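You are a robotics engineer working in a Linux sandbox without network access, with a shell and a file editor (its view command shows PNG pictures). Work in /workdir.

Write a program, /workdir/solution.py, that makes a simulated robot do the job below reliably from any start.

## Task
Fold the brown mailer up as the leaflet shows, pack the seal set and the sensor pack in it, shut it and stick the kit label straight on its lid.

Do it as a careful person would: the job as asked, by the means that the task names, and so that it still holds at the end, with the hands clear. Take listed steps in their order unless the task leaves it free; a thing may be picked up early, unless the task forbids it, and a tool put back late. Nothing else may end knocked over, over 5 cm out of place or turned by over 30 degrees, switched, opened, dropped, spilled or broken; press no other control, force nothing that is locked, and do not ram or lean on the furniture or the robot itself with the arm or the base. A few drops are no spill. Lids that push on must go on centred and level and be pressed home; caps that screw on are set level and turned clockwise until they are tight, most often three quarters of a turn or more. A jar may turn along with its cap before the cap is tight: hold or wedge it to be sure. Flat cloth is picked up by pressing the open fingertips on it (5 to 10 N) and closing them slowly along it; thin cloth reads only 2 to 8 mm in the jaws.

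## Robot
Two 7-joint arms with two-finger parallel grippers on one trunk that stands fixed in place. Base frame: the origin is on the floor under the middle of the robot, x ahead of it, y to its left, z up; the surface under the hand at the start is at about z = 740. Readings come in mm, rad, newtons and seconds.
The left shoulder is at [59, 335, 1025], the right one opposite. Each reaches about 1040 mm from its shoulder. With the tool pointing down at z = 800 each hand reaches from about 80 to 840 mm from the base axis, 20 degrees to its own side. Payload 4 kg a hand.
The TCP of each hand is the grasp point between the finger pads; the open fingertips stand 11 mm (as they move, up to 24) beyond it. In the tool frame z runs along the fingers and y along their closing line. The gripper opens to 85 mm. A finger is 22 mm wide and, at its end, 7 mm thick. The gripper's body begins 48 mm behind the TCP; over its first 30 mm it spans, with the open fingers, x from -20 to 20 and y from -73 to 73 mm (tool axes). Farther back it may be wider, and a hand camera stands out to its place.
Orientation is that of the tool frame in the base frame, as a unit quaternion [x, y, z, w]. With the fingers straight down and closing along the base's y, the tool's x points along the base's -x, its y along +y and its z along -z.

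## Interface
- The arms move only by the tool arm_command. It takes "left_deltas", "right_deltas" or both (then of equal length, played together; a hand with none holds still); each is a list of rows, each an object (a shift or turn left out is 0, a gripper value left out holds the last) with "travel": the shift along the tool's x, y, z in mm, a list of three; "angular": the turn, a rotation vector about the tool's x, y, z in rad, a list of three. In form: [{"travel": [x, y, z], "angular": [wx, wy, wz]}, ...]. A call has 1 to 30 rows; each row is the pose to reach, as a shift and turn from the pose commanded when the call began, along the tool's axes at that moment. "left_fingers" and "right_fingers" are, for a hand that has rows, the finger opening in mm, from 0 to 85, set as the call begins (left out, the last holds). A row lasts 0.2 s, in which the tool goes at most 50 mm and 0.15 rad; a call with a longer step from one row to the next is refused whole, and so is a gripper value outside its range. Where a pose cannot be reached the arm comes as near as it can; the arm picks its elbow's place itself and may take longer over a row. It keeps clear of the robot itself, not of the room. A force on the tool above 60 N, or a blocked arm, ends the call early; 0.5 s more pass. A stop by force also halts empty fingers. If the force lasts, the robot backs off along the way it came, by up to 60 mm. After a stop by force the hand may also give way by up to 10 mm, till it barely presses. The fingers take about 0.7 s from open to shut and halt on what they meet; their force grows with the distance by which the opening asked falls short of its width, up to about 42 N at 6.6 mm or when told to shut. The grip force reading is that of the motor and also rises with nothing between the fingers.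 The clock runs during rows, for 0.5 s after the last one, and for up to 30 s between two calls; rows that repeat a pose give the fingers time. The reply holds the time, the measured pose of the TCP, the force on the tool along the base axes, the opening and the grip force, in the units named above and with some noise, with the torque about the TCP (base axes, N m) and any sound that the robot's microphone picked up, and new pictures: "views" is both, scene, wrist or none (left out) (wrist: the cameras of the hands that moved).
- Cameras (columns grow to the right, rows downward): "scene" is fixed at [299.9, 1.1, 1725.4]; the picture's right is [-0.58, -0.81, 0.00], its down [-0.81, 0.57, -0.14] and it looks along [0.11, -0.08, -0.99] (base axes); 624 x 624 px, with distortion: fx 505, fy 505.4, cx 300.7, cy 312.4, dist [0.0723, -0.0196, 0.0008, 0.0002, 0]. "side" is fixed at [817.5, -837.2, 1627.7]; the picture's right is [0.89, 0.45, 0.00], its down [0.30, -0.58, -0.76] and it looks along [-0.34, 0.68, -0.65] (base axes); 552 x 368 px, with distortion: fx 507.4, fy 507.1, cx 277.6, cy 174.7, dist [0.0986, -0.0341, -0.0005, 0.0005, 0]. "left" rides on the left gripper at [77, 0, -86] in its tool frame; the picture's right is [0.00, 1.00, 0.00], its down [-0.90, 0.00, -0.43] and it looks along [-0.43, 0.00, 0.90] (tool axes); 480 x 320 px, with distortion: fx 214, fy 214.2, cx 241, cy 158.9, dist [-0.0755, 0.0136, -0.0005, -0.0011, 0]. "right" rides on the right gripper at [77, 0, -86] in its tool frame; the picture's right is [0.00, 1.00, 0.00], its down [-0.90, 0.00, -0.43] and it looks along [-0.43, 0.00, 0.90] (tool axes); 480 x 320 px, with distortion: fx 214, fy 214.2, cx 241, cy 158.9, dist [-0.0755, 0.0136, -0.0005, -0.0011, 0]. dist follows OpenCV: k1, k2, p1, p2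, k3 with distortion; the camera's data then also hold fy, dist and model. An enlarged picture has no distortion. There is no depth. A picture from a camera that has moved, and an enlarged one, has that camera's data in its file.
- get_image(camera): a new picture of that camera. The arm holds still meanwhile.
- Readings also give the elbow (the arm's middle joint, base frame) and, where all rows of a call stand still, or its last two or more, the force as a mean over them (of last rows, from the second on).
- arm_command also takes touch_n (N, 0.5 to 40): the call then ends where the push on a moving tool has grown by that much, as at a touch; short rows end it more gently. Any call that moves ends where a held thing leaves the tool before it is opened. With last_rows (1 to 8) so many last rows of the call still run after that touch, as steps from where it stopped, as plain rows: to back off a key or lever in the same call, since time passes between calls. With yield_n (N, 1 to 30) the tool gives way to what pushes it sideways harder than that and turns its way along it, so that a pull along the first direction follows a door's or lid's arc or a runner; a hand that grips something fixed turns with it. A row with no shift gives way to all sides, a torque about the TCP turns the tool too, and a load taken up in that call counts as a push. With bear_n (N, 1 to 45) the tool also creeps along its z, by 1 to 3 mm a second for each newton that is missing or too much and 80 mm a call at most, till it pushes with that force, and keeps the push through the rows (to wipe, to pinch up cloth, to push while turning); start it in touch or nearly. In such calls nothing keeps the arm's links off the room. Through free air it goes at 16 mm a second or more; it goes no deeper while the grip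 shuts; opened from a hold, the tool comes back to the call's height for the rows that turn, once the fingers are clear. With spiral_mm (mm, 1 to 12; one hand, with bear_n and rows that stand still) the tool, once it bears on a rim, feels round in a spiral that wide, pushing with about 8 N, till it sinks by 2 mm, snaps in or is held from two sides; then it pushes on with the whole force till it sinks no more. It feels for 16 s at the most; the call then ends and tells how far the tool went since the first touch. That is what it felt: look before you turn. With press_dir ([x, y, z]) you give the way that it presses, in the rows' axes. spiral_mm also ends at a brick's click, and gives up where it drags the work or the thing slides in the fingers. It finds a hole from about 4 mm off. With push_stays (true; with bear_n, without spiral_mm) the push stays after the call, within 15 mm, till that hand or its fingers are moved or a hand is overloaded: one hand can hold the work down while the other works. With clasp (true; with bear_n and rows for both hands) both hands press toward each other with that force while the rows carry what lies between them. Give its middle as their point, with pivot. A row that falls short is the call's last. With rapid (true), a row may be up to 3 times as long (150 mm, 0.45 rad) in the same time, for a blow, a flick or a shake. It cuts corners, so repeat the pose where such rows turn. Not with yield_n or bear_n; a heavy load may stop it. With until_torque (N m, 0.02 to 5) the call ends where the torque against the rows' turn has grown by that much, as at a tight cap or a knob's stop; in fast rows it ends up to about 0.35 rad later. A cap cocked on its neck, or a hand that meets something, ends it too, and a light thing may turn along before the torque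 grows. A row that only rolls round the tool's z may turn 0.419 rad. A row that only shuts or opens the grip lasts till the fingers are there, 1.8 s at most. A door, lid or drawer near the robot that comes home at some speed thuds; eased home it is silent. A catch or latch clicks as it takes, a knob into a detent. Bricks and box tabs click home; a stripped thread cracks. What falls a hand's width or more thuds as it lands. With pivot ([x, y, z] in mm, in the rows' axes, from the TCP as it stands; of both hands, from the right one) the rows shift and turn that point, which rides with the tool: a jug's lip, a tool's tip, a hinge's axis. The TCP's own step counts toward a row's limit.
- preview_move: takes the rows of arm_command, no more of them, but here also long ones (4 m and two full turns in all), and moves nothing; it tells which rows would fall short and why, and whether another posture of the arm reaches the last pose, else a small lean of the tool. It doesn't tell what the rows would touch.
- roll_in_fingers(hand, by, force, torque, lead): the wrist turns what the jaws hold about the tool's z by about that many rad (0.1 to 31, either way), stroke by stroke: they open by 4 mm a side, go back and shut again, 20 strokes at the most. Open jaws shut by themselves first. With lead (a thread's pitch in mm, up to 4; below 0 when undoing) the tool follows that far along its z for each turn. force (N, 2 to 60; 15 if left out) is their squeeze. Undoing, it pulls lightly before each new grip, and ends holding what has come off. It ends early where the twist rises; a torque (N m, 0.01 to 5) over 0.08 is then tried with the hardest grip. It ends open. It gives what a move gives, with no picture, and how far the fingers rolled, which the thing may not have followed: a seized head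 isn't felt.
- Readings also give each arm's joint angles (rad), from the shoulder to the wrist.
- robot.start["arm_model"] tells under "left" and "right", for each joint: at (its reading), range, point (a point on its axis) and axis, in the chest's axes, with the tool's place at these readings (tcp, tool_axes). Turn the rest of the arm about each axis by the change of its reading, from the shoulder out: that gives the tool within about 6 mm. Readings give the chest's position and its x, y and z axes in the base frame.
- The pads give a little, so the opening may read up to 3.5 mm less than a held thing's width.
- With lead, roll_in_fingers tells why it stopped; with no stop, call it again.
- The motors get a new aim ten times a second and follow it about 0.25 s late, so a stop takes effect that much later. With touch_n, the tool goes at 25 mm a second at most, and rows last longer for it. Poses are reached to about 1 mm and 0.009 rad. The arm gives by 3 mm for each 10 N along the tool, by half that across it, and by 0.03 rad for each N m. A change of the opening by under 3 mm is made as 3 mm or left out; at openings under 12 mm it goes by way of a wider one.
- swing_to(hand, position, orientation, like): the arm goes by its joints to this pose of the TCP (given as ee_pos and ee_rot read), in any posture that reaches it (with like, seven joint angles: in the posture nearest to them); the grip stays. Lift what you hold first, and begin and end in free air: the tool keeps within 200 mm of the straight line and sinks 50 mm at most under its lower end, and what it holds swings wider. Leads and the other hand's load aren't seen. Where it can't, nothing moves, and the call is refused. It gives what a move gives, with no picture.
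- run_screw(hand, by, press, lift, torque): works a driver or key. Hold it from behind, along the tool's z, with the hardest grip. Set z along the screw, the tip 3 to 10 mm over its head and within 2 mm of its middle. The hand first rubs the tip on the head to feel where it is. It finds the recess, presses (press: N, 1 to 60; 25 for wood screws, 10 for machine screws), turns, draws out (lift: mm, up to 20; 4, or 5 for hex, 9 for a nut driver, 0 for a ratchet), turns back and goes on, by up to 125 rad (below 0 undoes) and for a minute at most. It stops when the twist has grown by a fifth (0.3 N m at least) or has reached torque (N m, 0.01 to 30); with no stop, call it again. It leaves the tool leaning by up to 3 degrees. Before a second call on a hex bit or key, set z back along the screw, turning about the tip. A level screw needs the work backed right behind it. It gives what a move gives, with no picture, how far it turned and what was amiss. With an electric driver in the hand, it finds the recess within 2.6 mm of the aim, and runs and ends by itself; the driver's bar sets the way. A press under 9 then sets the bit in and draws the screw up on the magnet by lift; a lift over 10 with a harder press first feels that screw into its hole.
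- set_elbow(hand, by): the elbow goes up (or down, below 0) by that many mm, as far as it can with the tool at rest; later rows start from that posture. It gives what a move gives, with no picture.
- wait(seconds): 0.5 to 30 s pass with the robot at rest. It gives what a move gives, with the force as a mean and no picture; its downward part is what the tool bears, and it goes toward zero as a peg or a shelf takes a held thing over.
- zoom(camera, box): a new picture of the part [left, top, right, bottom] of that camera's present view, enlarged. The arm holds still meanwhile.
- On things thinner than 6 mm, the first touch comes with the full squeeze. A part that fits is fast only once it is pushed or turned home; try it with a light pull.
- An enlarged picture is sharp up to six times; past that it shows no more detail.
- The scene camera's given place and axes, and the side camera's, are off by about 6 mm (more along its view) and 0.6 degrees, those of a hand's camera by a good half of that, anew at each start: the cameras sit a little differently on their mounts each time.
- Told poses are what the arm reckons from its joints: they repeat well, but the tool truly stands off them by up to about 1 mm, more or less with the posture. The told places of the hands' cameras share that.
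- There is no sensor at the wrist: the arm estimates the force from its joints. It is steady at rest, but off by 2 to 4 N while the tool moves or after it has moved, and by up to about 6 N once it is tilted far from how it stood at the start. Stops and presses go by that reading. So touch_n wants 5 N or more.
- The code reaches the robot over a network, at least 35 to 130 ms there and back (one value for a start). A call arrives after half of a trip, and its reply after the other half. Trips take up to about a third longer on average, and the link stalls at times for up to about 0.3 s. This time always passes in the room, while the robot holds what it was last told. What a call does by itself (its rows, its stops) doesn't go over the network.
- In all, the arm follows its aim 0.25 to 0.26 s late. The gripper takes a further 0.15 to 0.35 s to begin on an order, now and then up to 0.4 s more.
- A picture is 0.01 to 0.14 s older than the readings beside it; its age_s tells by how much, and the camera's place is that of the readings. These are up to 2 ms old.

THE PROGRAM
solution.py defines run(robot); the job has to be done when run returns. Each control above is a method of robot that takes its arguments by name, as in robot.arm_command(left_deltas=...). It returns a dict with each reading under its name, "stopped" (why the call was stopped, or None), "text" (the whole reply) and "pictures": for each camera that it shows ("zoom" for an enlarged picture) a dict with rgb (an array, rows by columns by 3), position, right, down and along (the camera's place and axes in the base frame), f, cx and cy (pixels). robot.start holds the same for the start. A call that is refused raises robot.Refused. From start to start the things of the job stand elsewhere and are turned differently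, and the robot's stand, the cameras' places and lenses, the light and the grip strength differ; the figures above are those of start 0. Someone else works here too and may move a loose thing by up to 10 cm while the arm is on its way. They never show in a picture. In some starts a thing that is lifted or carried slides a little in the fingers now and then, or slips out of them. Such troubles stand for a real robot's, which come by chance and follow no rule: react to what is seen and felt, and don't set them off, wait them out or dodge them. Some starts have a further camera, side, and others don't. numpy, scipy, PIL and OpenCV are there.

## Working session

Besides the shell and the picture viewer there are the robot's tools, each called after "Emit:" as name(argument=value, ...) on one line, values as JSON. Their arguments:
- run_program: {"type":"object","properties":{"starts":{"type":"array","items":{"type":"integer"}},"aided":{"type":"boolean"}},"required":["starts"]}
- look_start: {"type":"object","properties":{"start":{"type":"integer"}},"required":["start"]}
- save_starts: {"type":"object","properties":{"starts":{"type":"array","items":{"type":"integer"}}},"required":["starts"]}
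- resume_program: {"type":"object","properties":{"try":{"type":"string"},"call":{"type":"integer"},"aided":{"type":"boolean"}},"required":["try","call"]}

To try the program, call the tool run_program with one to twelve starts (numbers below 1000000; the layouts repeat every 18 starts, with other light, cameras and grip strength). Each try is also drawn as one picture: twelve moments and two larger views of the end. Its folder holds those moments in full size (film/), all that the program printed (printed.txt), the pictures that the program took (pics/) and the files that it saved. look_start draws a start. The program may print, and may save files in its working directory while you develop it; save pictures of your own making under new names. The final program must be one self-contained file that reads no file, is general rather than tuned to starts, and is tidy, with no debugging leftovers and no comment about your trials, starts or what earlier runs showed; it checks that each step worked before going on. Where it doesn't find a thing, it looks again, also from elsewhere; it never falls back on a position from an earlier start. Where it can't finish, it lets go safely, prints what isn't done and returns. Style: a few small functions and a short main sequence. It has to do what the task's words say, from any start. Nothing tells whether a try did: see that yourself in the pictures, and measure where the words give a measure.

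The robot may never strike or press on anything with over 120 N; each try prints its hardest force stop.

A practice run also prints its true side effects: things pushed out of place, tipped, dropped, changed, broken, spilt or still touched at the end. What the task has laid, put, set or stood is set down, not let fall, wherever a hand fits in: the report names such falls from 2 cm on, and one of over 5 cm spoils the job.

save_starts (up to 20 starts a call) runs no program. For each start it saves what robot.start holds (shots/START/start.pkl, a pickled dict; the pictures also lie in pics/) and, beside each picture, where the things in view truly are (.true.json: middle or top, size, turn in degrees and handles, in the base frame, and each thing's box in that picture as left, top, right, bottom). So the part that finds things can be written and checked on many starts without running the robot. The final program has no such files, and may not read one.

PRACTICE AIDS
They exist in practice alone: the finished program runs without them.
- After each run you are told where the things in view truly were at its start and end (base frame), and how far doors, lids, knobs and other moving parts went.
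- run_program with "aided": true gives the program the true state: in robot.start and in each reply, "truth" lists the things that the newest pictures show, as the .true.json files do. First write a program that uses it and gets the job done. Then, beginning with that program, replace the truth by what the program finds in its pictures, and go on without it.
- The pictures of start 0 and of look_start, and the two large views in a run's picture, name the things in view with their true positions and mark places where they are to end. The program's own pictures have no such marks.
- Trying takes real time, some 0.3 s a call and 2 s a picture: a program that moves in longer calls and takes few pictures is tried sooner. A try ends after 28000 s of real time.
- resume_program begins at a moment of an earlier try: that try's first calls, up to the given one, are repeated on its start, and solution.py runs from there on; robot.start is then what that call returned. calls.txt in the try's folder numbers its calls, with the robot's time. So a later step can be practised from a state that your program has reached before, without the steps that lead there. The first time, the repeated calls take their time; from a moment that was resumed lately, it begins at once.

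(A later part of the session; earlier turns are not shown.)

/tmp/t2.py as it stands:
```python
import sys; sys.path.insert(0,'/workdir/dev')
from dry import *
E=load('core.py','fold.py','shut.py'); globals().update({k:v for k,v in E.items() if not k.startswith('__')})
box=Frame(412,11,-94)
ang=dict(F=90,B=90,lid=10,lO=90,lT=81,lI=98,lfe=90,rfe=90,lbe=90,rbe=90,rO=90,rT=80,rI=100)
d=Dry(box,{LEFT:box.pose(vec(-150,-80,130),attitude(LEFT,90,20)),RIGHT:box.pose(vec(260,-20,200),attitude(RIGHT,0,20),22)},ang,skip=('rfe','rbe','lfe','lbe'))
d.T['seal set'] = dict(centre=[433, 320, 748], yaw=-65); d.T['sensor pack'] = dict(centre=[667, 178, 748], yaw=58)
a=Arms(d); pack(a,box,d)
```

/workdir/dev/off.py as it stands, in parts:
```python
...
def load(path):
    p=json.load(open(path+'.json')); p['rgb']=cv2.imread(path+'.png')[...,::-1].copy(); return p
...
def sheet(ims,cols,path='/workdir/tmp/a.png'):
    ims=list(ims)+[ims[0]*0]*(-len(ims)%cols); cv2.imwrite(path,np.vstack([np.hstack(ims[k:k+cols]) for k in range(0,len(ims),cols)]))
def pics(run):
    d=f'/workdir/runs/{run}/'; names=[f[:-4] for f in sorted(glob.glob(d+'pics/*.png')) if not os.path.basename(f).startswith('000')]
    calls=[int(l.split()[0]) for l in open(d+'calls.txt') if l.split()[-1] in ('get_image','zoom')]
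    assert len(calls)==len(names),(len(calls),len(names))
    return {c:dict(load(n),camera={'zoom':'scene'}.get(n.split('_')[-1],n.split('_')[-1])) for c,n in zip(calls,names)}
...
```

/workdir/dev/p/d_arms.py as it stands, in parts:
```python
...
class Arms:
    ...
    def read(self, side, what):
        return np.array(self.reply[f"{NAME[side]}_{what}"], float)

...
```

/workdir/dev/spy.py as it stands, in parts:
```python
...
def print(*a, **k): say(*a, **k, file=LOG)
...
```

```bash
cd /workdir/dev; cat p/h_lid.py p/i_label.py p/z_run.py; cat spy.py t1.py; cat mk.sh st.sh lg.sh ed.py
```

```text
# ---------------------------------------------------------------- shutting the lid

HINGE = vec(0, 51.5, 58.5)
LID = 99.7


def slope(angle):
    """Toward the front wall and up by an angle."""
    return arc(0, -V, 1, angle)


def corner(tool, toward):
    """From the middle of the shut fingertips to their corner that leads in a direction."""
    return tool @ (np.sign(toward @ tool) * (11, 7, 0))


def astride(box, side, u, up, ahead, opening):
    """Jaws on either side of the raised lid, with the front finger's tip so far ahead of it."""
    point = HINGE + side * u * U + up * slope(85) + ahead * slope(-5)
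    return box.pose(point, attitude(side, 90, 58, -5), opening, -V)


def pinch_wing(arms, box, side):
    """Sweeps a wing forward and pinches it flat to the lid, so that it springs back square."""
    at = lambda beyond, up, ahead: astride(box, side, 77 + beyond, up, ahead, 50)
    arms.move({side: [at(85, 100, 25), at(85, 90, -30), at(18, 58, -30)]}, fingers={side: 50})
    arms.move({side: [at(18, 58, 10), at(14, 58, 22), at(0, 58, 28), at(-22, 58, 25)]}, step=10)
    arms.move({side: [astride(box, side, 52, 57, 2, 3)] * 6}, fingers={side: 0.5})


def free_wing(arms, box, side):
    arms.move({side: [astride(box, side, 55, 60, 58, 70)] * 5}, fingers={side: 70})
    arms.move({side: [astride(box, side, 110, 95, 58, 70), astride(box, side, 160, 130, 58, 70)]})


def bend_tuck(arms, box):
    crease, tool = HINGE + LID * slope(85) + 25 * U, attitude(RIGHT, 0, 45)
    at = lambda a, radius=34: box.pose(crease + radius * slope(85 - a) - corner(tool, slope(-5 - a)), tool)
    arms.move({RIGHT: [box.pose(vec(130, 60, 230), tool), box.pose(vec(100, 80, 215), tool), at(-25)]}, fingers={RIGHT: 0})
    arms.move({RIGHT: [at(a) for a in steps(-25, 120, 10)]}, step=12)
    arms.move({RIGHT: [at(100), at(70, 40), at(45, 50), box.pose(vec(80, 60, 230), tool)]})


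def fold_lid(arms, mailer, place):
    """Slides the mailer to a place by its lid, and folds the lid's wings and tuck forward."""
    arms.move({LEFT: astride(mailer.frame, LEFT, 160, 130, 30, 60)}, fingers={LEFT: 60})
    box = mailer.look()
    arms.move({LEFT: [astride(box, LEFT, 160, 130, 30, 60), astride(box, LEFT, 42, 80, 30, 60)]}, step=20)
    arms.move({LEFT: [astride(box, LEFT, 42, 80, 1.5, 3)] * 6}, fingers={LEFT: 0.5})
    arms.move({LEFT: astride(place, LEFT, 42, 80, 1.5, 3)}, step=8)
    arms.move({RIGHT: astride(place, RIGHT, 160, 130, 30, 60)})
    pinch_wing(arms, place, RIGHT)
    arms.grip(LEFT, 50, 4)
    pinch_wing(arms, place, LEFT)
    free_wing(arms, place, RIGHT)
    bend_tuck(arms, place)
    free_wing(arms, place, LEFT)
    park(arms, place)
    mailer.frame = place
    mailer.expect(103, "left wing", "right wing")
    mailer.expect(56, "tuck")
    mailer.look("left wing", "right wing", "tuck", hands=NAME)
    return min(mailer.folds["left wing"], mailer.folds["right wing"]) > 75 and mailer.folds["tuck"] > 42


def shut_lid(arms, mailer, place):
    """The left hand lowers the lid by its hinge while the right steers the tuck in behind the front wall."""
    def clamp(lid, behind=0, above=0):
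        lean = 12.3 + 0.93 * lid
        return box.pose(vec(6, 49.5 + 3.8 * sin(lean) + behind, 51 + above), attitude(LEFT, 90, 20, lean), 60, V)

    def tuck(lid, bend, radius, gap=0, lean=-17):
        tool, normal = attitude(RIGHT, 0, 22, lean), slope(lid - bend + 90)
        point = HINGE + LID * slope(lid) + radius * slope(lid - bend) + (CARD / 2 + gap) * normal
        return box.pose(point - corner(tool, V - UP), tool)
    box = bring(arms, mailer, place)
    arms.move({RIGHT: [box.pose(vec(160, 20, 230), attitude(RIGHT, 30, 25)), tuck(80, 55, 13, 50, 0)],
               LEFT: box.pose(vec(-190, 110, 170), attitude(LEFT, 90, 25, 25))}, fingers={RIGHT: 0, LEFT: 60})
    arms.move({RIGHT: [tuck(a, 55, 13, np.interp(a, (55, 80), (0, 10)), 0) for a in steps(80, 34, 4)]}, step=10)
    arms.move({LEFT: [clamp(36, 50, 50), clamp(36, 25, 10)]})
    arms.move({LEFT: clamp(37)}, step=8)
    arms.move({RIGHT: [tuck(40, 50, 13, 10, 0), tuck(40, 50, 36, 10)]})
    arms.move({RIGHT: [tuck(41, a, np.interp(a, (60, 120), (36, 33))) for a in steps(50, 123, 8)]}, step=8)
    for lid, bend, radius in ((30, 123, 33), (22, 114, 29)):
        arms.move({LEFT: [clamp(lid - 3)] * 2, RIGHT: tuck(lid, bend, radius)}, step=5)
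    arms.move({RIGHT: tuck(22, 114, 25, 20)}, step=5)
    for lid in (10, 3, -3):
        arms.move({LEFT: [clamp(lid)] * 2}, step=5)
    arms.move({RIGHT: box.pose(vec(160, -50, 160), attitude(RIGHT, 0, 22)), LEFT: [clamp(5, 8), clamp(5, 20, 100)]})
    park(arms, box)
    mailer.expect(90, "lid", "tuck")
    mailer.look("lid", hands=NAME)
    return mailer.folds["lid"] > 80


# ---------------------------------------------------------------- the label

def loose_label(height):
    return Thing("kit label", "white", 0.5, "white", ("table", "card"), slab(rectangle(26, 36, -36), height, height))


def see_label(arms, eyes, label):
    """Where exactly the label is, seen from close above where it was, or else looked for anew."""
    for _ in range(4):
        arms.move({RIGHT: [label.pose(vec(0, -15, 170), attitude(RIGHT))] * 2}, fingers={RIGHT: 30})
        found = eyes.find(LABEL, [eyes.take("right")], label, 150)
        if found and found.distance(label) < 20:
            return found
        label = found or look_around(arms, eyes, LABEL, RIGHT)
    raise Failed("could not find the kit label")


def take_label(arms, label):
    """Pinches the label's free corner from the side and peels it off. Returns the hand's angle to it."""
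    grip = label.shifted(vec(14, -23, 0), -np.clip(wrap(label.yaw + 85), 0, 16))
    at = lambda *by: grip.pose(LABEL.top * UP + by, attitude(RIGHT, 0, 82))
    arms.move({RIGHT: [grip.pose(vec(60, -30, 180), attitude(RIGHT, 0, 40)), at(50, -10, 50), at(42, 0, 0)]})
    arms.move({RIGHT: at(0, 0, 0)}, step=12)
    arms.grip(RIGHT, 0, 6)
    peel = lambda v, z: at(*grip.axes.T @ label.axes @ vec(0, v, z))
    arms.move({RIGHT: peel(-8, 8)}, step=4, carrying=True)
    arms.move({RIGHT: peel(-50, 40)}, step=8, carrying=True)
    arms.move({RIGHT: peel(-50, 85)}, carrying=True)
    return grip.yaw - label.yaw


def on_lid(frame, u, v, z, opening=0):
    return frame.pose(vec(u, v, 57.5 + v / 40 + z), attitude(LEFT, 90, 0, -1.5), opening)


def lay_label(arms, goal, grip):
    """Lays the label's far edge on the lid, pins it there and slides the lower finger out from under it."""
    at = lambda u, z: grip.pose(vec(u, 0, 57 + z), attitude(RIGHT, 0, 65))
    on = lambda u, z: on_lid(goal, u, 0, z, 44)
    arms.move({RIGHT: at(-1, 45), LEFT: on(-107, 80)}, fingers={LEFT: 44}, carrying=True)
    arms.move({RIGHT: [at(-1, 19), at(0, 13)], LEFT: on(-21, 25)}, step=8)
    arms.move({LEFT: [on(-21, z) for z in (8, 4, 2, 0, -2, -4, -7)]}, step=6)
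    arms.move({RIGHT: [at(0, 17)] * 5}, fingers={RIGHT: 13})
    arms.move({RIGHT: at(34, 17)}, step=4)
    arms.move({RIGHT: at(110, 110), LEFT: [on(-21, 10)] * 2})
    arms.rise(60, LEFT)


def label_on_lid(arms, mailer):
    park(arms, mailer.frame)
    box, eyes = mailer.look(hands=NAME), mailer.eyes
    label = eyes.find(loose_label(59), [eyes.take("scene", box.world(59 * UP), 130), eyes.take("left")], box, 110)
    return Frame(label.x, label.y, box.yaw + wrap(label.yaw - box.yaw, 180)) if label and inside(box, label) else None


def press_label(arms, mailer, _):
    """Pats the label down all over."""
    label = label_on_lid(arms, mailer)
    if label is None or abs(wrap(label.yaw - mailer.frame.yaw)) > 6:
        raise Failed("the label does not sit straight on the lid")
    arms.move({LEFT: [on_lid(label, -15, 0, 60), on_lid(label, -15, 0, 10)]}, fingers={LEFT: 0})
    for u in (-15, 1, 17):
        arms.move({LEFT: [on_lid(label, u, v, z) for v in (0, 14, 28, -14, -28) for z in (8, 4, 2, 0, -2, -4, -4, -4, 8)]})
    arms.rise(60, LEFT)
    return label_on_lid(arms, mailer) is not None


def stick_label(arms, mailer, label):
    """Takes the label, sees how it sits in the fingers and sticks it on square."""
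    if label_on_lid(arms, mailer):
        return True
    eyes = mailer.eyes
    skew = take_label(arms, see_label(arms, eyes, label))
    goal = mailer.look().shifted(17 * U)
    grip = goal.shifted(vec(14, -23, 0), skew)
    arms.move({RIGHT: [grip.pose(vec(120, 0, 170), attitude(RIGHT, 0, 82)), grip.pose(140 * UP, attitude(RIGHT, 0, 82))],
               LEFT: goal.pose(vec(-80, 0, 190), attitude(LEFT, 0, 20))}, step=22, carrying=True)
    held = eyes.find(loose_label(140), [eyes.take("scene", goal.world(140 * UP), 130), eyes.take("left")], goal, 110)
    if held is None:
        arms.grip(RIGHT, 30)
        park(arms, mailer.frame)
        return False
    goal = mailer.look(hands=[LEFT]).shifted(17 * U)
    lay_label(arms, goal, goal.shifted(held.local(grip.origin), wrap(grip.yaw - held.yaw)))
    return label_on_lid(arms, mailer) is not None


# ---------------------------------------------------------------- the job

def do_job(arms, eyes):
    get_ready(arms)
    mailer, places = make_room(arms, eyes)
    for what, step, place, *details in (
            ("turn the mailer square", drag, "turn"),
            ("fold the front wall", fold_front, "front"),
            ("fold the back wall", fold_back, "back"),
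            ("fold the right ears in", fold_ears, "ears", RIGHT),
            ("fold the left ears in", fold_ears, "ears", LEFT),
            ("set the walls upright", square_walls, "ears"),
            ("lock the right side", roll_side, "ears", RIGHT),
            ("lock the left side", roll_side, "box", LEFT),
            ("pack the seal set", pack_in, "box", SEAL_SET, -31),
            ("pack the sensor pack", pack_in, "box", SENSOR_PACK, 34),
            ("fold the lid's flaps", fold_lid, "lid"),
            ("shut the lid", shut_lid, "lid"),
            ("stick the label on", stick_label, "label"),
            ("press the label down", press_label, "label")):
        insist(what, step, arms, mailer, places[place], *details)


def run(robot):
    arms = Arms(robot)
    try:
        do_job(arms, Eyes(robot))
    except (Failed, robot.Refused) as trouble:
        print(f"Not done: {trouble}; the steps after it are left undone too.")
        let_go(arms)


# ======== dev only
import time, pickle
from PIL import Image
np.set_printoptions(precision=1, suppress=True, linewidth=200)
SHORT = {'front wall':'F','back wall':'B','lid':'lid','tuck flap':'tuck','left front ear':'lfe','right front ear':'rfe','left back ear':'lbe','right back ear':'rbe',
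 'left outer wall':'lO','left wall top':'lT','left inner wall':'lI','right outer wall':'rO','right wall top':'rT','right inner wall':'rI','left lid wing':'lW','right lid wing':'rW'}
class Spy:
    def __init__(s, robot):
        s.r = robot; s.start = robot.start; s.Refused = robot.Refused; s.T = {}; s.new = {}; s.calls = 0; s.n = 0; s.still = False; s.last = robot.start; s.note(robot.start)
    def note(s, r):
        if r.get('truth') and r.get('pictures'):
            s.new = {**(s.new if s.still else {}), **{t['name']: t for t in r['truth']}}; s.T.update(s.new); s.still = True
        elif not r.get('pictures'): s.still = False
    def __getattr__(s, name):
        def call(**a):
            r = getattr(s.r, name)(**a); s.calls += 1; s.note(r)
            if 'left_ee_pos' in r: s.last = r
            if name in ('arm_command', 'swing_to'):
                extra = [l for l in r['text'].split('\n') if not l.startswith(('t:', 'left_', 'right_', 'chest', 'truth')) and 'joints allow' not in l]
                t = ' | '.join(l for l in extra if not l.startswith('stops so far')).replace("the force on the tool changed by as much as was asked; the commanded pose now lies on the row's line, as far along as the tool got", 'touch').replace('; the commanded pose is now the measured one', '').replace('the held thing left the tool', 'left')
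                t = re.sub(r'hand out of reach, approached as far as the arm can: row \d+ |\(1 is at the shoulder\)', '', t)
                if t and not re.fullmatch(r'stopped in row \d+ \(\w+ hand\): left', t): print(f'   !#{s.calls} {where()}', t[:150])
                say(s.calls, where(), *[f"{n[0]} {np.array(r[n+'_ee_pos']).round()} " + ' '.join(f'{q:.2f}' for q in r[n+'_joint angles']) + f" F{np.array(r[n+'_force']).round()} w{r[n+'_grip_width']:.0f} |" for n in ('left','right')], file=JOINTS)
            return r
        return call
    def folds(s):
        return ' '.join(f"{v}={s.new['brown mailer ' + k]['now']:.0f}" for k, v in SHORT.items() if 'brown mailer ' + k in s.new and abs(s.new['brown mailer ' + k]['now']) > 2.5)
    def true_frame(s):
        T = s.new
        if 'brown mailer' not in T: return None
        m = T['brown mailer']; A, B = [(0, 0)], [m['centre'][:2]]
        for n, p in (('front wall', (0,-51.5)), ('back wall', (0,51.5)), ('left outer wall', (-88,0)), ('right outer wall', (88,0))):
            if 'brown mailer ' + n in T: A.append(p); B.append(T['brown mailer ' + n]['pivot'][:2])
        A = np.array(A, float) @ [1, 1j]; B = np.array(B, float) @ [1, 1j]
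        z = ((B - B.mean()) * np.conj(A - A.mean())).sum() + 6000 * np.exp(1j * np.radians(m['yaw'])); z /= abs(z)
        o = B.mean() - z * A.mean()
        return Frame(o.real, o.imag, np.degrees(np.angle(z)))
def where():
    import sys
    f = sys._getframe(1)
    while f and f.f_code.co_name in ('call', 'swing', 'move', 'grip', 'bear', 'rise', 'follow', 'where', 'look', 'find', '<lambda>', 'wrapped', '<dictcomp>'): f = f.f_back
    return f'{f.f_code.co_name}:{f.f_lineno}'
def fs(f): return 'None' if f is None else f'({f.x:.0f},{f.y:.0f},{f.yaw:.0f})'
def instrument(robot):
    global G
    G = Spy(robot); look0, find0, room0, insist0 = Mailer.look, Eyes.find, Table.room, insist
    def look(self, *doubtful, **k):
        f = look0(self, *doubtful, **k); t = G.true_frame()
        err = vec(*t.local(f.origin)[:2], wrap(f.yaw - t.yaw)) if t else ''
        if doubtful or not t or np.abs(err).max() > 2.5: print(f" #{G.calls} t{G.last['t']:.0f} {where()} {fs(f)} err{err}", *[f'{c}~{self.folds[c]:.0f}' for c in doubtful], '|', G.folds())
        pickle.dump((self.eyes.errors, (f.x, f.y, f.yaw), self.folds), open(f'st{G.calls}.pkl', 'wb'))
        return f
    def find(self, thing, *a, **k):
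        f = find0(self, thing, *a, **k); t = G.T.get(thing.name)
        err = vec(f.x - t['centre'][0], f.y - t['centre'][1], wrap(f.yaw - t['yaw'] - 90 * (thing.name != 'kit label'), 180)) if t and f else ''
        if not (t and f) or np.abs(err).max() > 3 or thing.name == 'kit label': print(f" #{G.calls} {where()} {thing.name[:4]} {fs(f)} err{err}")
        return f
    def room(table, *a):
        p = room0(table, *a); print('room', fs(p), end=' '); cv2.imwrite('taken.png', np.uint8(table.taken * 255)); return p
    def insist_(what, step, *a):
        def counted(*b):
            try: r = step(*b)
            except Bumped: print(f'   BUMPED #{G.calls}', what); raise
            if not r: print(f'   RETRY #{G.calls}', what)
            return r
        return insist0(what, counted, *a)
    Mailer.look, Eyes.find, Table.room = look, find, room; globals()['insist'] = insist_
    return G

LOG = open('log.txt', 'w', buffering=1); say = print; JOINTS = open('joints.txt', 'w', buffering=1)
def print(*a, **k): say(*a, **k, file=LOG)
def resume(robot, path):
    robot = instrument(robot); arms, eyes = Arms(robot), Eyes(robot)
    robot.start = dict(robot.start, pictures=dict(scene=robot.r.get_image(camera='scene')['pictures']['scene'])); G.calls += 1
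    eyes.errors, f, folds = path
    mailer = Mailer(eyes, Frame(*f)); mailer.folds = folds
    return arms, eyes, mailer
def hands(arms, box, name=''):
    print(f"  {name} #{G.calls}", *[f"{'LR'[h>0]}{box.local(arms.tip(h))} F{box.axes.T @ arms.read(h,'force')} w{float(arms.read(h,'grip_width')):.0f}" for h in NAME])
def peek(eyes, name='', cams=('scene', 'left', 'right')):
    for c in cams: eyes.take(c)
    t = G.true_frame(); print('   ', name, fs(t), G.folds()); return t
def trace(arms, eyes, mailer, names, cams=('scene', 'left', 'right')):
    """After every move made from these functions: the truth and the hands."""
    move0 = Arms.move
    def move(self, *a, **k):
        r = move0(self, *a, **k); import sys; f = sys._getframe(1)
        if f.f_code.co_name in names:
            for c in cams: eyes.take(c)
            t = G.true_frame() or mailer.frame; side = list(a[0])[0]
            print(f'  {f.f_code.co_name[:5]}:{f.f_lineno} {fs(t)} {t.local(self.tip(side))} F{(t.axes.T @ self.read(side, "force")).round()} w{float(self.read(side, "grip_width")):.0f}', re.sub(SKIP, '', G.folds()))
        return r
    Arms.move = move
SKIP = 'xxx'
run0 = run
def run(robot):
    run0(instrument(robot))
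    say(open('log.txt').read().split('\n')[-2][:200])
#!/bin/bash
cat "$@" > /workdir/solution.py
#!/bin/bash
# st.sh RUN CALL main.py : build a resumable solution with the saved state
python3 - "$@" <<'P' > /tmp/state.py
import pickle,sys,glob
e,f,folds=pickle.load(open(glob.glob(f'/workdir/runs/{sys.argv[1]}/st{sys.argv[2]}.pkl')[0],'rb'))
print('STATE = ({'+', '.join(f'{k!r}: vec(*{[round(float(x),5) for x in v]})' for k,v in e.items())+'}, '+repr(tuple(round(float(x),1) for x in f))+', '+repr({k:round(float(v),1) for k,v in folds.items()})+')')
P
cd /workdir/dev; ./mk.sh p/*.py spy.py /tmp/state.py $3
#!/bin/bash
# lg.sh RUN : only what is unusual in the logs of a run
for d in /workdir/runs/$1_start*; do echo "== $(basename $d)"; sed 's/room ([^)]*) //g' $d/log.txt | grep -E '!#|RETRY|BUMPED|Not done|None|kit|Trace|Error' | grep -v 'heard: click$' | sed 's/(the readings are from after the stop)//; s/the force on the tool passed its limit at/LIMIT/' | cut -c1-${2:-170}
python3 - $d <<'P'
import re,sys
J={int(l.split()[0]):l for l in open(sys.argv[1]+'/joints.txt')}; L=open(sys.argv[1]+'/log.txt').read()
print(' clicks at',[max(float(f.split()[-1]) for f in re.findall(r'F\[([^\]]*)\]',J[int(c)])[:2]) for c in re.findall(r'!#(\d+) press_tab.*click',L)],'lifts',len(re.findall('lift_back',L)),'curls',len(re.findall(r'curl_side.*outer~',L)),
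 'worst look',max([max(abs(float(x)) for x in e.split()) for e in re.findall(r' t\d+ .*err\[([^\]]*)\]',L)],default=0))
P
done
def sub(f,a,b,n=1):
    s=open(f).read(); assert s.count(a)>=1,(f,a); open(f,'w').write(s.replace(a,b) if n==0 else s.replace(a,b,n))
def cut(f,a,b,new):
    s=open(f).read(); i=s.index(a); j=s.index(b,i) if b else len(s); open(f,'w').write(s[:i]+new+s[j:])
```

```bash
cd /workdir; cat dev/t2.py; cat dev/off.py; ls runs | tail -20
```

```text
def run(robot):
    global SKIP; SKIP = r'\b(lid|tuck|l[OTI])=\S+ ?'
    arms, eyes, mailer = resume(robot, STATE)
    park(arms, mailer.frame)
    trace(arms, eyes, mailer, ('fold_front','lift_edge'), ['scene', 'right', 'left'])
    print(fold_front(arms, mailer, Frame(352,100)))
    say(open('log.txt').read())
"""Offline helpers: exec this."""
import pickle,json,glob,time,sys,os
exec(''.join(open(f).read() for f in sorted(glob.glob('/workdir/dev/p/*.py'))))
np.set_printoptions(precision=1,suppress=True,linewidth=200)
def mk(p,centre,radius,cell): return View(p,np.array(p['position']),np.array([p['right'],p['down'],p['along']]).T,centre,radius,cell)
def load(path):
    p=json.load(open(path+'.json')); p['rgb']=cv2.imread(path+'.png')[...,::-1].copy(); return p
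def flat_rgb(p,v):
    n=len(v.seen['table']); t=np.arange(n)*v.cell; G=np.dstack([*np.meshgrid(v.corner[0]+t,v.corner[1]+t),np.full((n,n),v.level)])
    r=((G-v.eye)@v.axes); x,y=r[...,0]/r[...,2],r[...,1]/r[...,2]; k=p.get('dist',[0]*5); r2=x*x+y*y; b=1+r2*(k[0]+r2*k[1])
    return cv2.remap(p['rgb'][...,::-1].copy(),(p['cx']+p['f']*x*b).astype('f4'),(p['cy']+p.get('fy',p['f'])*y*b).astype('f4'),1)
def upright(im): return im[::-1,::-1].swapaxes(0,1).copy()
def draw(p,v,f,B,pts=(),k=1):
    im=cv2.resize(flat_rgb(p,v),None,fx=k,fy=k,interpolation=cv2.INTER_CUBIC); px=lambda q:((q-v.corner)/v.cell+.5)*k-.5
    for o in v.outlines(f,B): cv2.polylines(im,[np.int32(px(o)*16)],True,(255,255,0),1,cv2.LINE_AA,4)
    for q in pts: cv2.circle(im,tuple(np.int32(px(q)*16)),12,(0,0,255),-1,cv2.LINE_AA,4)
    return upright(im)
def shot(i):
    S=pickle.load(open(f'/workdir/shots/{i}/start.pkl','rb')); T={t['name']:t for f in glob.glob(f'/workdir/shots/{i}/pics/*.true.json') for t in json.load(open(f))['things']}
    return S,T
def sheet(ims,cols,path='/workdir/tmp/a.png'):
    ims=list(ims)+[ims[0]*0]*(-len(ims)%cols); cv2.imwrite(path,np.vstack([np.hstack(ims[k:k+cols]) for k in range(0,len(ims),cols)]))
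def pics(run):
    d=f'/workdir/runs/{run}/'; names=[f[:-4] for f in sorted(glob.glob(d+'pics/*.png')) if not os.path.basename(f).startswith('000')]
    calls=[int(l.split()[0]) for l in open(d+'calls.txt') if l.split()[-1] in ('get_image','zoom')]
    assert len(calls)==len(names),(len(calls),len(names))
    return {c:dict(load(n),camera={'zoom':'scene'}.get(n.split('_')[-1],n.split('_')[-1])) for c,n in zip(calls,names)}
def eyes_of(run,call):
    c=max(k for k in (int(os.path.basename(f)[2:-4]) for f in glob.glob(f'/workdir/runs/{run}/st*.pkl')) if k<=call)
    e=Eyes(None); e.errors,f,folds=pickle.load(open(f'/workdir/runs/{run}/st{c}.pkl','rb')); return e,Frame(*f),folds
def show(run,calls,cols=3,size=(480,320)):
    P=pics(run); sheet([cv2.putText(cv2.resize(P[c]['rgb'][...,::-1].copy(),size),str(c),(4,16),0,.6,(0,255,255),2) for c in calls],cols)
056_start0
056_start3
057_start3
058_start0
058_start3
059_start0
060_start0
061_start3
062_start3
063_start3
064_start18
064_start19
064_start20
064_start35
065_start35
066_start22
066_start23
066_start24
066_start25
066_start35
```

View /workdir/start0/pics/000_scene.png

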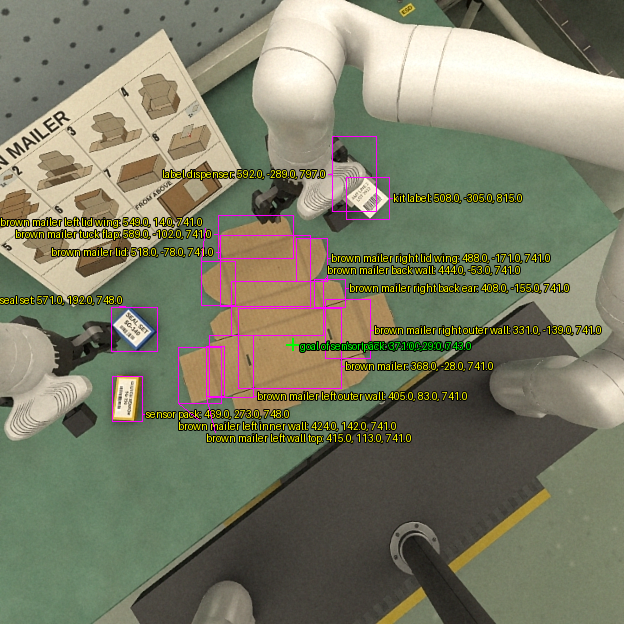

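```bash
cd /workdir/dev; ./lg.sh 066; ls ../runs/066_start23; tail -12 ../runs/066_start23/log.txt; tail -12 ../runs/066_start24/log.txt
```

```text
== 066_start22
 #20 make_room:667 kit  (568,-244,-119) err[-1.  -0.9  0.5]
   !#225 press_tab:895 heard: click | stopped in row 3 (right hand): left
 #340 lies_well:951 sens None err
   RETRY #342 pack the sensor pack
 #418 label_on_lid:1127 kit  None err
 #420 see_label:1086 kit  (568,-245,-120) err[-1.1 -1.5  0.3]
 #430 stick_label:1153 kit  (419,71,-87) err[-0.5 -1.8  2. ]
 #448 label_on_lid:1127 kit  (419,71,-90) err[ 0.4 -1.4  0.5]
 #456 label_on_lid:1127 kit  (419,71,-89) err[ 0.3 -1.5  0.5]
 #472 label_on_lid:1127 kit  (420,70,-89) err[-0.4 -1.5  0.7]
 clicks at [3.0, 2.0] lifts 2 curls 2 worst look 1.7
== 066_start23
 #20 make_room:667 kit  (551,-385,-71) err[1.4 2.4 0.6]
 #387 label_on_lid:1127 kit  None err
 #389 see_label:1086 kit  (551,-387,-72) err[ 1.  -0.1  0.4]
 #399 stick_label:1153 kit  (414,72,-87) err[-0.2 -0.9  0.1]
 #417 label_on_lid:1127 kit  (417,72,-84) err[ 0.3 -1.4 -0. ]
 #425 label_on_lid:1127 kit  (417,72,-84) err[ 0.3 -1.4 -0. ]
 #441 label_on_lid:1127 kit  (417,72,-84) err[ 0.3 -1.3 -0. ]
 clicks at [43.0, 5.0] lifts 2 curls 2 worst look 3.6
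== 066_start24
 #20 make_room:667 kit  (506,-370,-59) err[-0.6 -0.2  0.3]
   RETRY #193 fold the right ears in
 #453 label_on_lid:1127 kit  None err
 #455 see_label:1086 kit  (506,-370,-59) err[-0.6 -0.3  0. ]
 #465 stick_label:1153 kit  (418,72,-87) err[-0.4  0.1 -0.5]
 #483 label_on_lid:1127 kit  (418,71,-83) err[ 0.4 -0.1  0.4]
 #491 label_on_lid:1127 kit  (418,71,-83) err[ 0.4 -0.1  0.4]
 #507 label_on_lid:1127 kit  (419,71,-83) err[-0.3 -0.3  0.4]
 clicks at [48.0, 20.0] lifts 2 curls 2 worst look 1.0
== 066_start25
 #20 make_room:667 kit  (497,-361,-68) err[0.5 2.7 0.6]
 #371 label_on_lid:1127 kit  None err
 #373 see_label:1086 kit  (497,-364,-69) err[ 0.1  0.5 -0. ]
 #383 stick_label:1153 kit  (412,75,-89) err[-2.7  0.1 -1. ]
 #401 label_on_lid:1127 kit  (416,74,-84) err[-0.8 -0.2 -0.4]
 #409 label_on_lid:1127 kit  (416,74,-84) err[-0.8 -0.2 -0.3]
 #425 label_on_lid:1127 kit  (417,73,-84) err[-1.  -0.8 -0.4]
 clicks at [45.0, 21.0] lifts 2 curls 2 worst look 0.7
== 066_start35
 #20 make_room:667 kit  (387,-220,-71) err[-2.7  0.1  1. ]
   RETRY #213 set the walls upright
   RETRY #234 set the walls upright
   RETRY #255 set the walls upright
   !#334 press_tab:895 heard: click | stopped in row 3 (right hand): left
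   RETRY #419 pack the seal set
   RETRY #495 fold the lid's flaps
   RETRY #527 fold the lid's flaps
   RETRY #556 fold the lid's flaps
   RETRY #585 fold the lid's flaps
   RETRY #614 fold the lid's flaps
Not done: could not fold the lid's flaps; the steps after it are left undone too.
 clicks at [4.0, 2.0] lifts 2 curls 2 worst look 1.6
calls.txt
film
film.png
joints.txt
log.txt
pics
printed.txt
solution.py
st102.pkl
st111.pkl
st125.pkl
st126.pkl
st128.pkl
st131.pkl
st135.pkl
st146.pkl
st147.pkl
st149.pkl
st152.pkl
st156.pkl
st167.pkl
st168.pkl
st170.pkl
st173.pkl
st177.pkl
st188.pkl
st189.pkl
st191.pkl
st195.pkl
st20.pkl
st212.pkl
st243.pkl
st244.pkl
st246.pkl
st250.pkl
st267.pkl
st289.pkl
st290.pkl
st300.pkl
st307.pkl
st312.pkl
st322.pkl
st329.pkl
st335.pkl
st359.pkl
st360.pkl
st379.pkl
st385.pkl
st396.pkl
st401.pkl
st415.pkl
st423.pkl
st43.pkl
st439.pkl
st45.pkl
st52.pkl
st54.pkl
st60.pkl
st61.pkl
st63.pkl
st71.pkl
st81.pkl
st82.pkl
st84.pkl
st90.pkl
st92.pkl
taken.png
 #315 look_around:553 sens (609,394,-89) err[-1.2 -3.4  1.1]
 #331 lies_well:951 sens (456,-30,-88) err[-3.4  0.9  0.5]
 #359 t707 fold_lid:1042 (424,92,-88) err[1.2 0.4 0.2] left wing~115 right wing~100 tuck~57 | tuck=56 rfe=90 lbe=89 rbe=90 lO=90 lT=83 rO=90 rT=78 rI=101 lW=104 rW=103
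 #360 t707 bring:842 (421,91,-88) err[ 1.5 -2.8  0.2] | tuck=56 rfe=90 lbe=89 rbe=90 lO=90 lT=83 rO=90 rT=78 rI=101 lW=104 rW=103
 #379 t745 shut_lid:1072 (417,91,-87) err[1.1 0.1 0.2] lid~90 | lfe=89 rfe=90 lbe=90 rbe=90 lO=90 lT=83 lI=96 rO=90 rT=78 rI=101 lW=103
 #387 label_on_lid:1127 kit  None err
 #389 see_label:1086 kit  (551,-387,-72) err[ 1.  -0.1  0.4]
 #396 t767 stick_label:1149 (413,90,-87) err[ 1.3 -3.6  0.1] | F=89 B=91 lid=88 tuck=91 lfe=89 lbe=90 lO=90 lT=83 lI=96 lW=103
 #399 stick_label:1153 kit  (414,72,-87) err[-0.2 -0.9  0.1]
 #417 label_on_lid:1127 kit  (417,72,-84) err[ 0.3 -1.4 -0. ]
 #425 label_on_lid:1127 kit  (417,72,-84) err[ 0.3 -1.4 -0. ]
 #441 label_on_lid:1127 kit  (417,72,-84) err[ 0.3 -1.3 -0. ]
 #276 t532 curl_side:879 (406,101,-90) err[-0.3  0.7  0. ] right outer~44 | F=90 B=79 lid=5 lfe=76 rfe=88 lbe=87 rbe=90
   !#293 press_tab:895 heard: click
 #331 t635 curl_side:879 (456,1,-90) err[-0.3 -0.4 -0.4] left outer~44 | F=90 B=89 lfe=86 rfe=90 lbe=87 rbe=89 rO=90 rT=78 rI=101
   !#342 press_tab:895 heard: click
 #425 t822 fold_lid:1042 (421,89,-88) err[ 0.2 -1.   0.1] left wing~107 right wing~107 tuck~60 | tuck=57 rfe=90 lbe=90 rbe=90 lO=90 lT=79 rO=90 rT=78 rI=101 lW=104 rW=103
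 #445 t858 shut_lid:1072 (415,90,-87) err[-0.2 -0.3  0.1] lid~90 | lfe=89 rfe=90 lbe=90 rbe=90 lO=90 lT=79 lI=100 rO=90 rT=78 rI=101 lW=103
 #453 label_on_lid:1127 kit  None err
 #455 see_label:1086 kit  (506,-370,-59) err[-0.6 -0.3  0. ]
 #465 stick_label:1153 kit  (418,72,-87) err[-0.4  0.1 -0.5]
 #483 label_on_lid:1127 kit  (418,71,-83) err[ 0.4 -0.1  0.4]
 #491 label_on_lid:1127 kit  (418,71,-83) err[ 0.4 -0.1  0.4]
 #507 label_on_lid:1127 kit  (419,71,-83) err[-0.3 -0.3  0.4]
```

```bash
cd /workdir; ls tmp | head -80; cat start0/pics/000_scene.true.json 2>/dev/null | head -c 600; ls start0/pics; python3 - <<'P'
import json,glob
for i in (0,5,6,17):
    for f in sorted(glob.glob(f'/workdir/shots/{i}/pics/*.true.json')):
        J=json.load(open(f)); 
        if 'scene' in f:
            print(i, J.keys())
            for t in J['things']:
                if 'label' in t['name'] or 'goal' in t['name'] or 'leaf' in t['name']: print('  ',t)
P
```

```text
a.png
cams.py
dev_backup1
geo.py
hue.py
o.png
o.txt
p_backup2
p_backup3
q.py
rect.png
rect.py
sheet.png
sheet0.png
sheet1.png
sheet2.png
steps.png
sweeps.pkl
tab.py
top.png
top.py
top2.py
v1.py
v2.py
v3.py
v4.py
v5.py
v6.py
000_left.json
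000_left.png
000_right.json
000_right.png
000_scene.json
000_scene.png
000_side.json
000_side.png
0 dict_keys(['time_s', 'things'])
   {'name': 'kit label', 'centre': [508.0, -305.0, 815.0], 'size': [52.0, 72.0, 0.0], 'yaw': -79.0, 'tilt': 0, 'foot_top_z': [815.0, 816.0], 'box': [346, 177, 389, 219]}
   {'name': 'label dispenser', 'centre': [592.0, -289.0, 797.0], 'size': [84.0, 164.0, 114.0], 'yaw': -79.0, 'tilt': 0, 'foot_top_z': [740.0, 854.0], 'box': [332, 136, 376, 211]}
5 dict_keys(['time_s', 'things'])
   {'name': 'kit label', 'centre': [550.0, -387.0, 815.0], 'size': [52.0, 72.0, 0.0], 'yaw': -72.0, 'tilt': 0, 'foot_top_z': [815.0, 816.0], 'box': [469, 333, 494, 366]}
   {'name': 'label dispenser', 'centre': [631.0, -361.0, 797.0], 'size': [84.0, 164.0, 114.0], 'yaw': -72.0, 'tilt': 0, 'foot_top_z': [740.0, 854.0], 'box': [446, 282, 498, 348]}
6 dict_keys(['time_s', 'things'])
   {'name': 'kit label', 'centre': [507.0, -370.0, 815.0], 'size': [52.0, 72.0, 0.0], 'yaw': -59.0, 'tilt': 0, 'foot_top_z': [815.0, 816.0], 'box': [426, 212, 468, 249]}
   {'name': 'label dispenser', 'centre': [580.0, -326.0, 797.0], 'size': [84.0, 164.0, 114.0], 'yaw': -59.0, 'tilt': 0, 'foot_top_z': [740.0, 854.0], 'box': [372, 172, 455, 252]}
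17 dict_keys(['time_s', 'things'])
   {'name': 'kit label', 'centre': [390.0, -220.0, 815.0], 'size': [52.0, 72.0, 0.0], 'yaw': -72.0, 'tilt': 0, 'foot_top_z': [815.0, 816.0], 'box': [386, 238, 432, 281]}
   {'name': 'label dispenser', 'centre': [471.0, -194.0, 797.0], 'size': [84.0, 164.0, 114.0], 'yaw': -72.0, 'tilt': 0, 'foot_top_z': [740.0, 854.0], 'box': [341, 194, 419, 281]}
```

```bash
cd /workdir/dev; cat > /tmp/l.py <<'P'
exec(open('/workdir/dev/off.py').read())
ims=[]
for r in ('066_start22','066_start23','066_start24','066_start25','066_start35','064_start19'):
    P=pics(r); c=[k for k in P if P[k]['camera']=='scene'][2]
    ims.append(cv2.resize(P[c]['rgb'][...,::-1].copy(),(624,624)))
sheet(ims,3)
P
python3 /tmp/l.py
```

```text
(no output)
```

View /workdir/tmp/a.png

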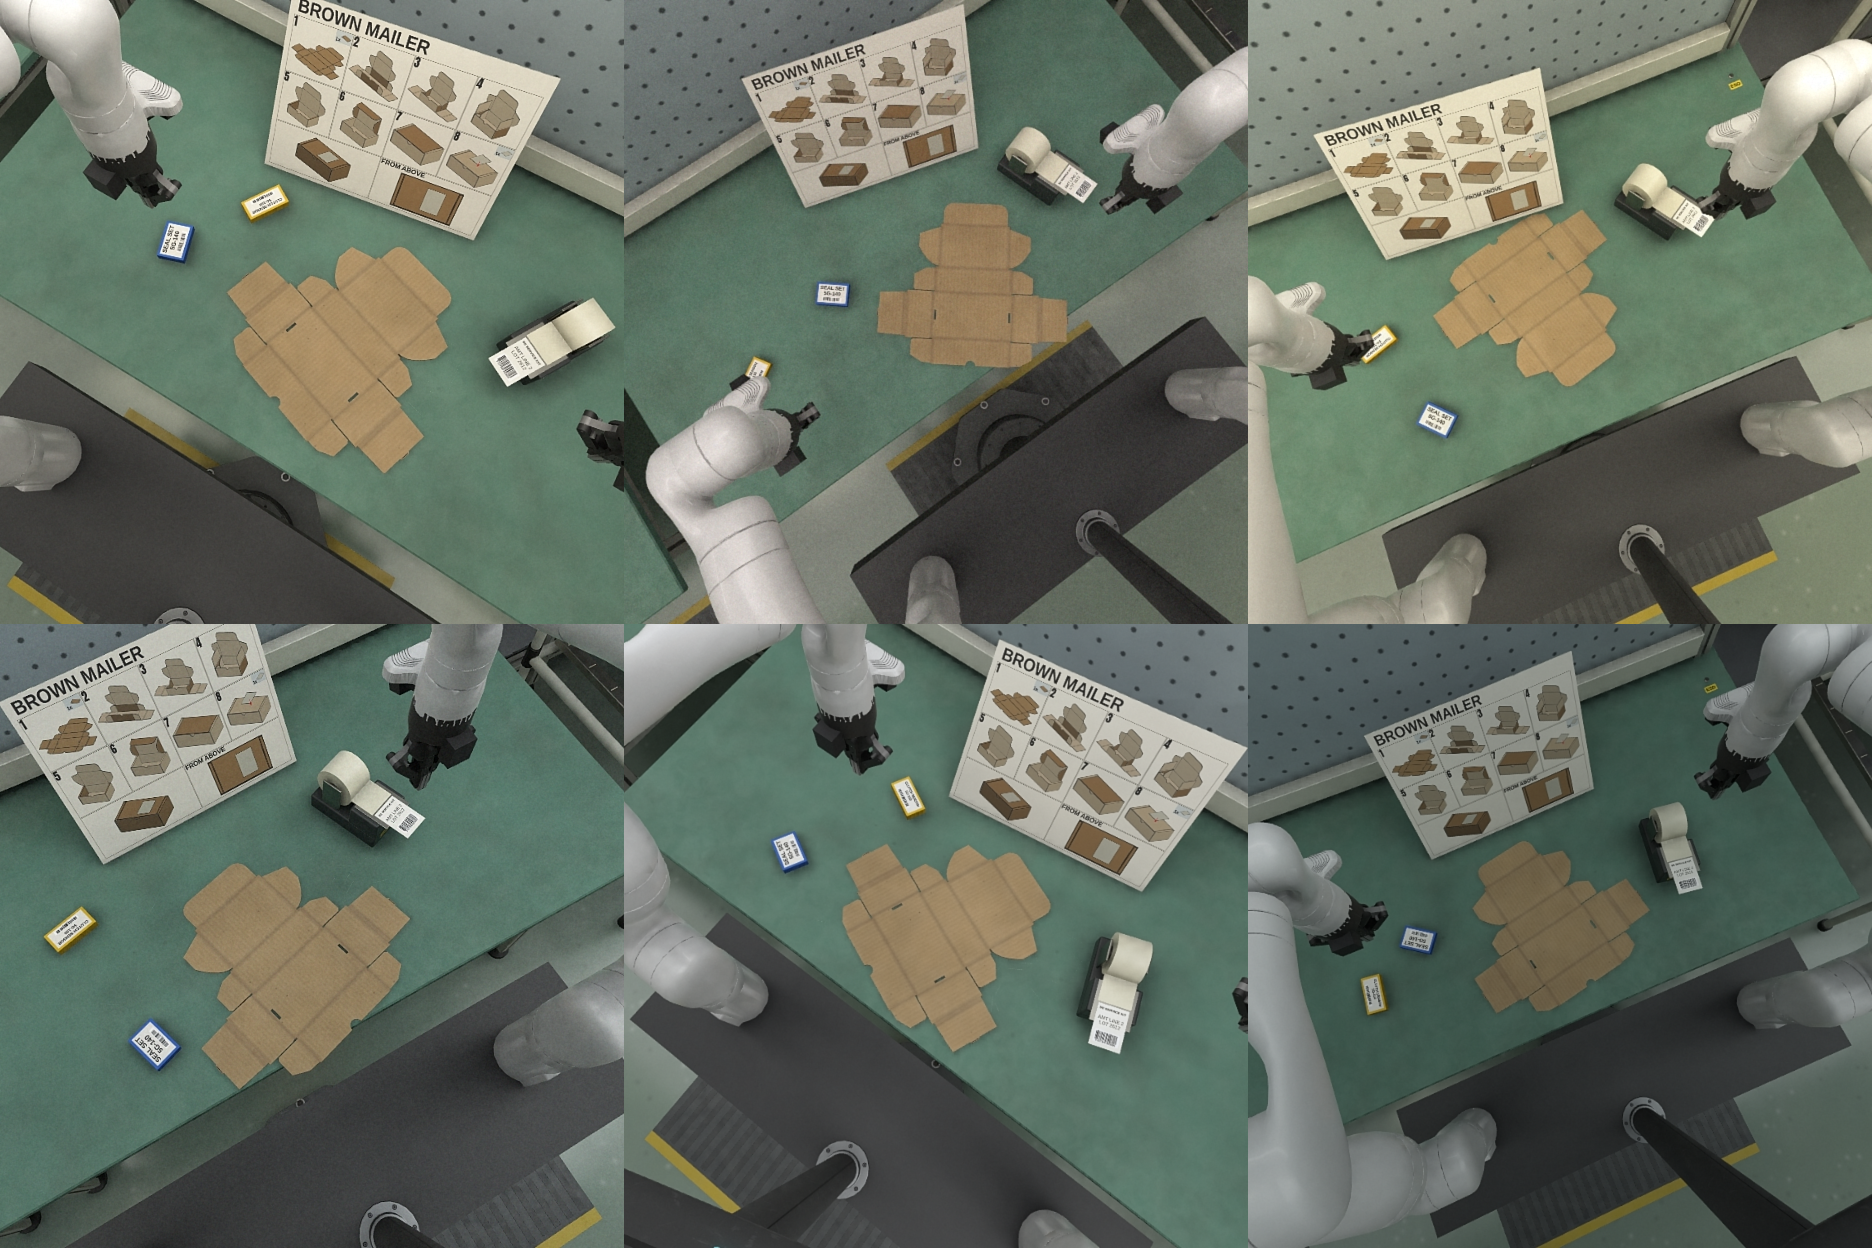

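```bash
cd /workdir/dev; python3 - <<'P'
import cv2,numpy as np
a=cv2.imread('/workdir/tmp/a.png'); C=[(425,200),(930,148),(1515,202),(240,770),(1100,847),(1548,790)]
ims=[cv2.resize(a[y-50:y+50,x-60:x+60],None,fx=4,fy=4,interpolation=cv2.INTER_CUBIC) for x,y in C]
cv2.imwrite('/workdir/tmp/o.png',np.vstack([np.hstack(ims[:3]),np.hstack(ims[3:])]))
P
```

```text
(no output)
```

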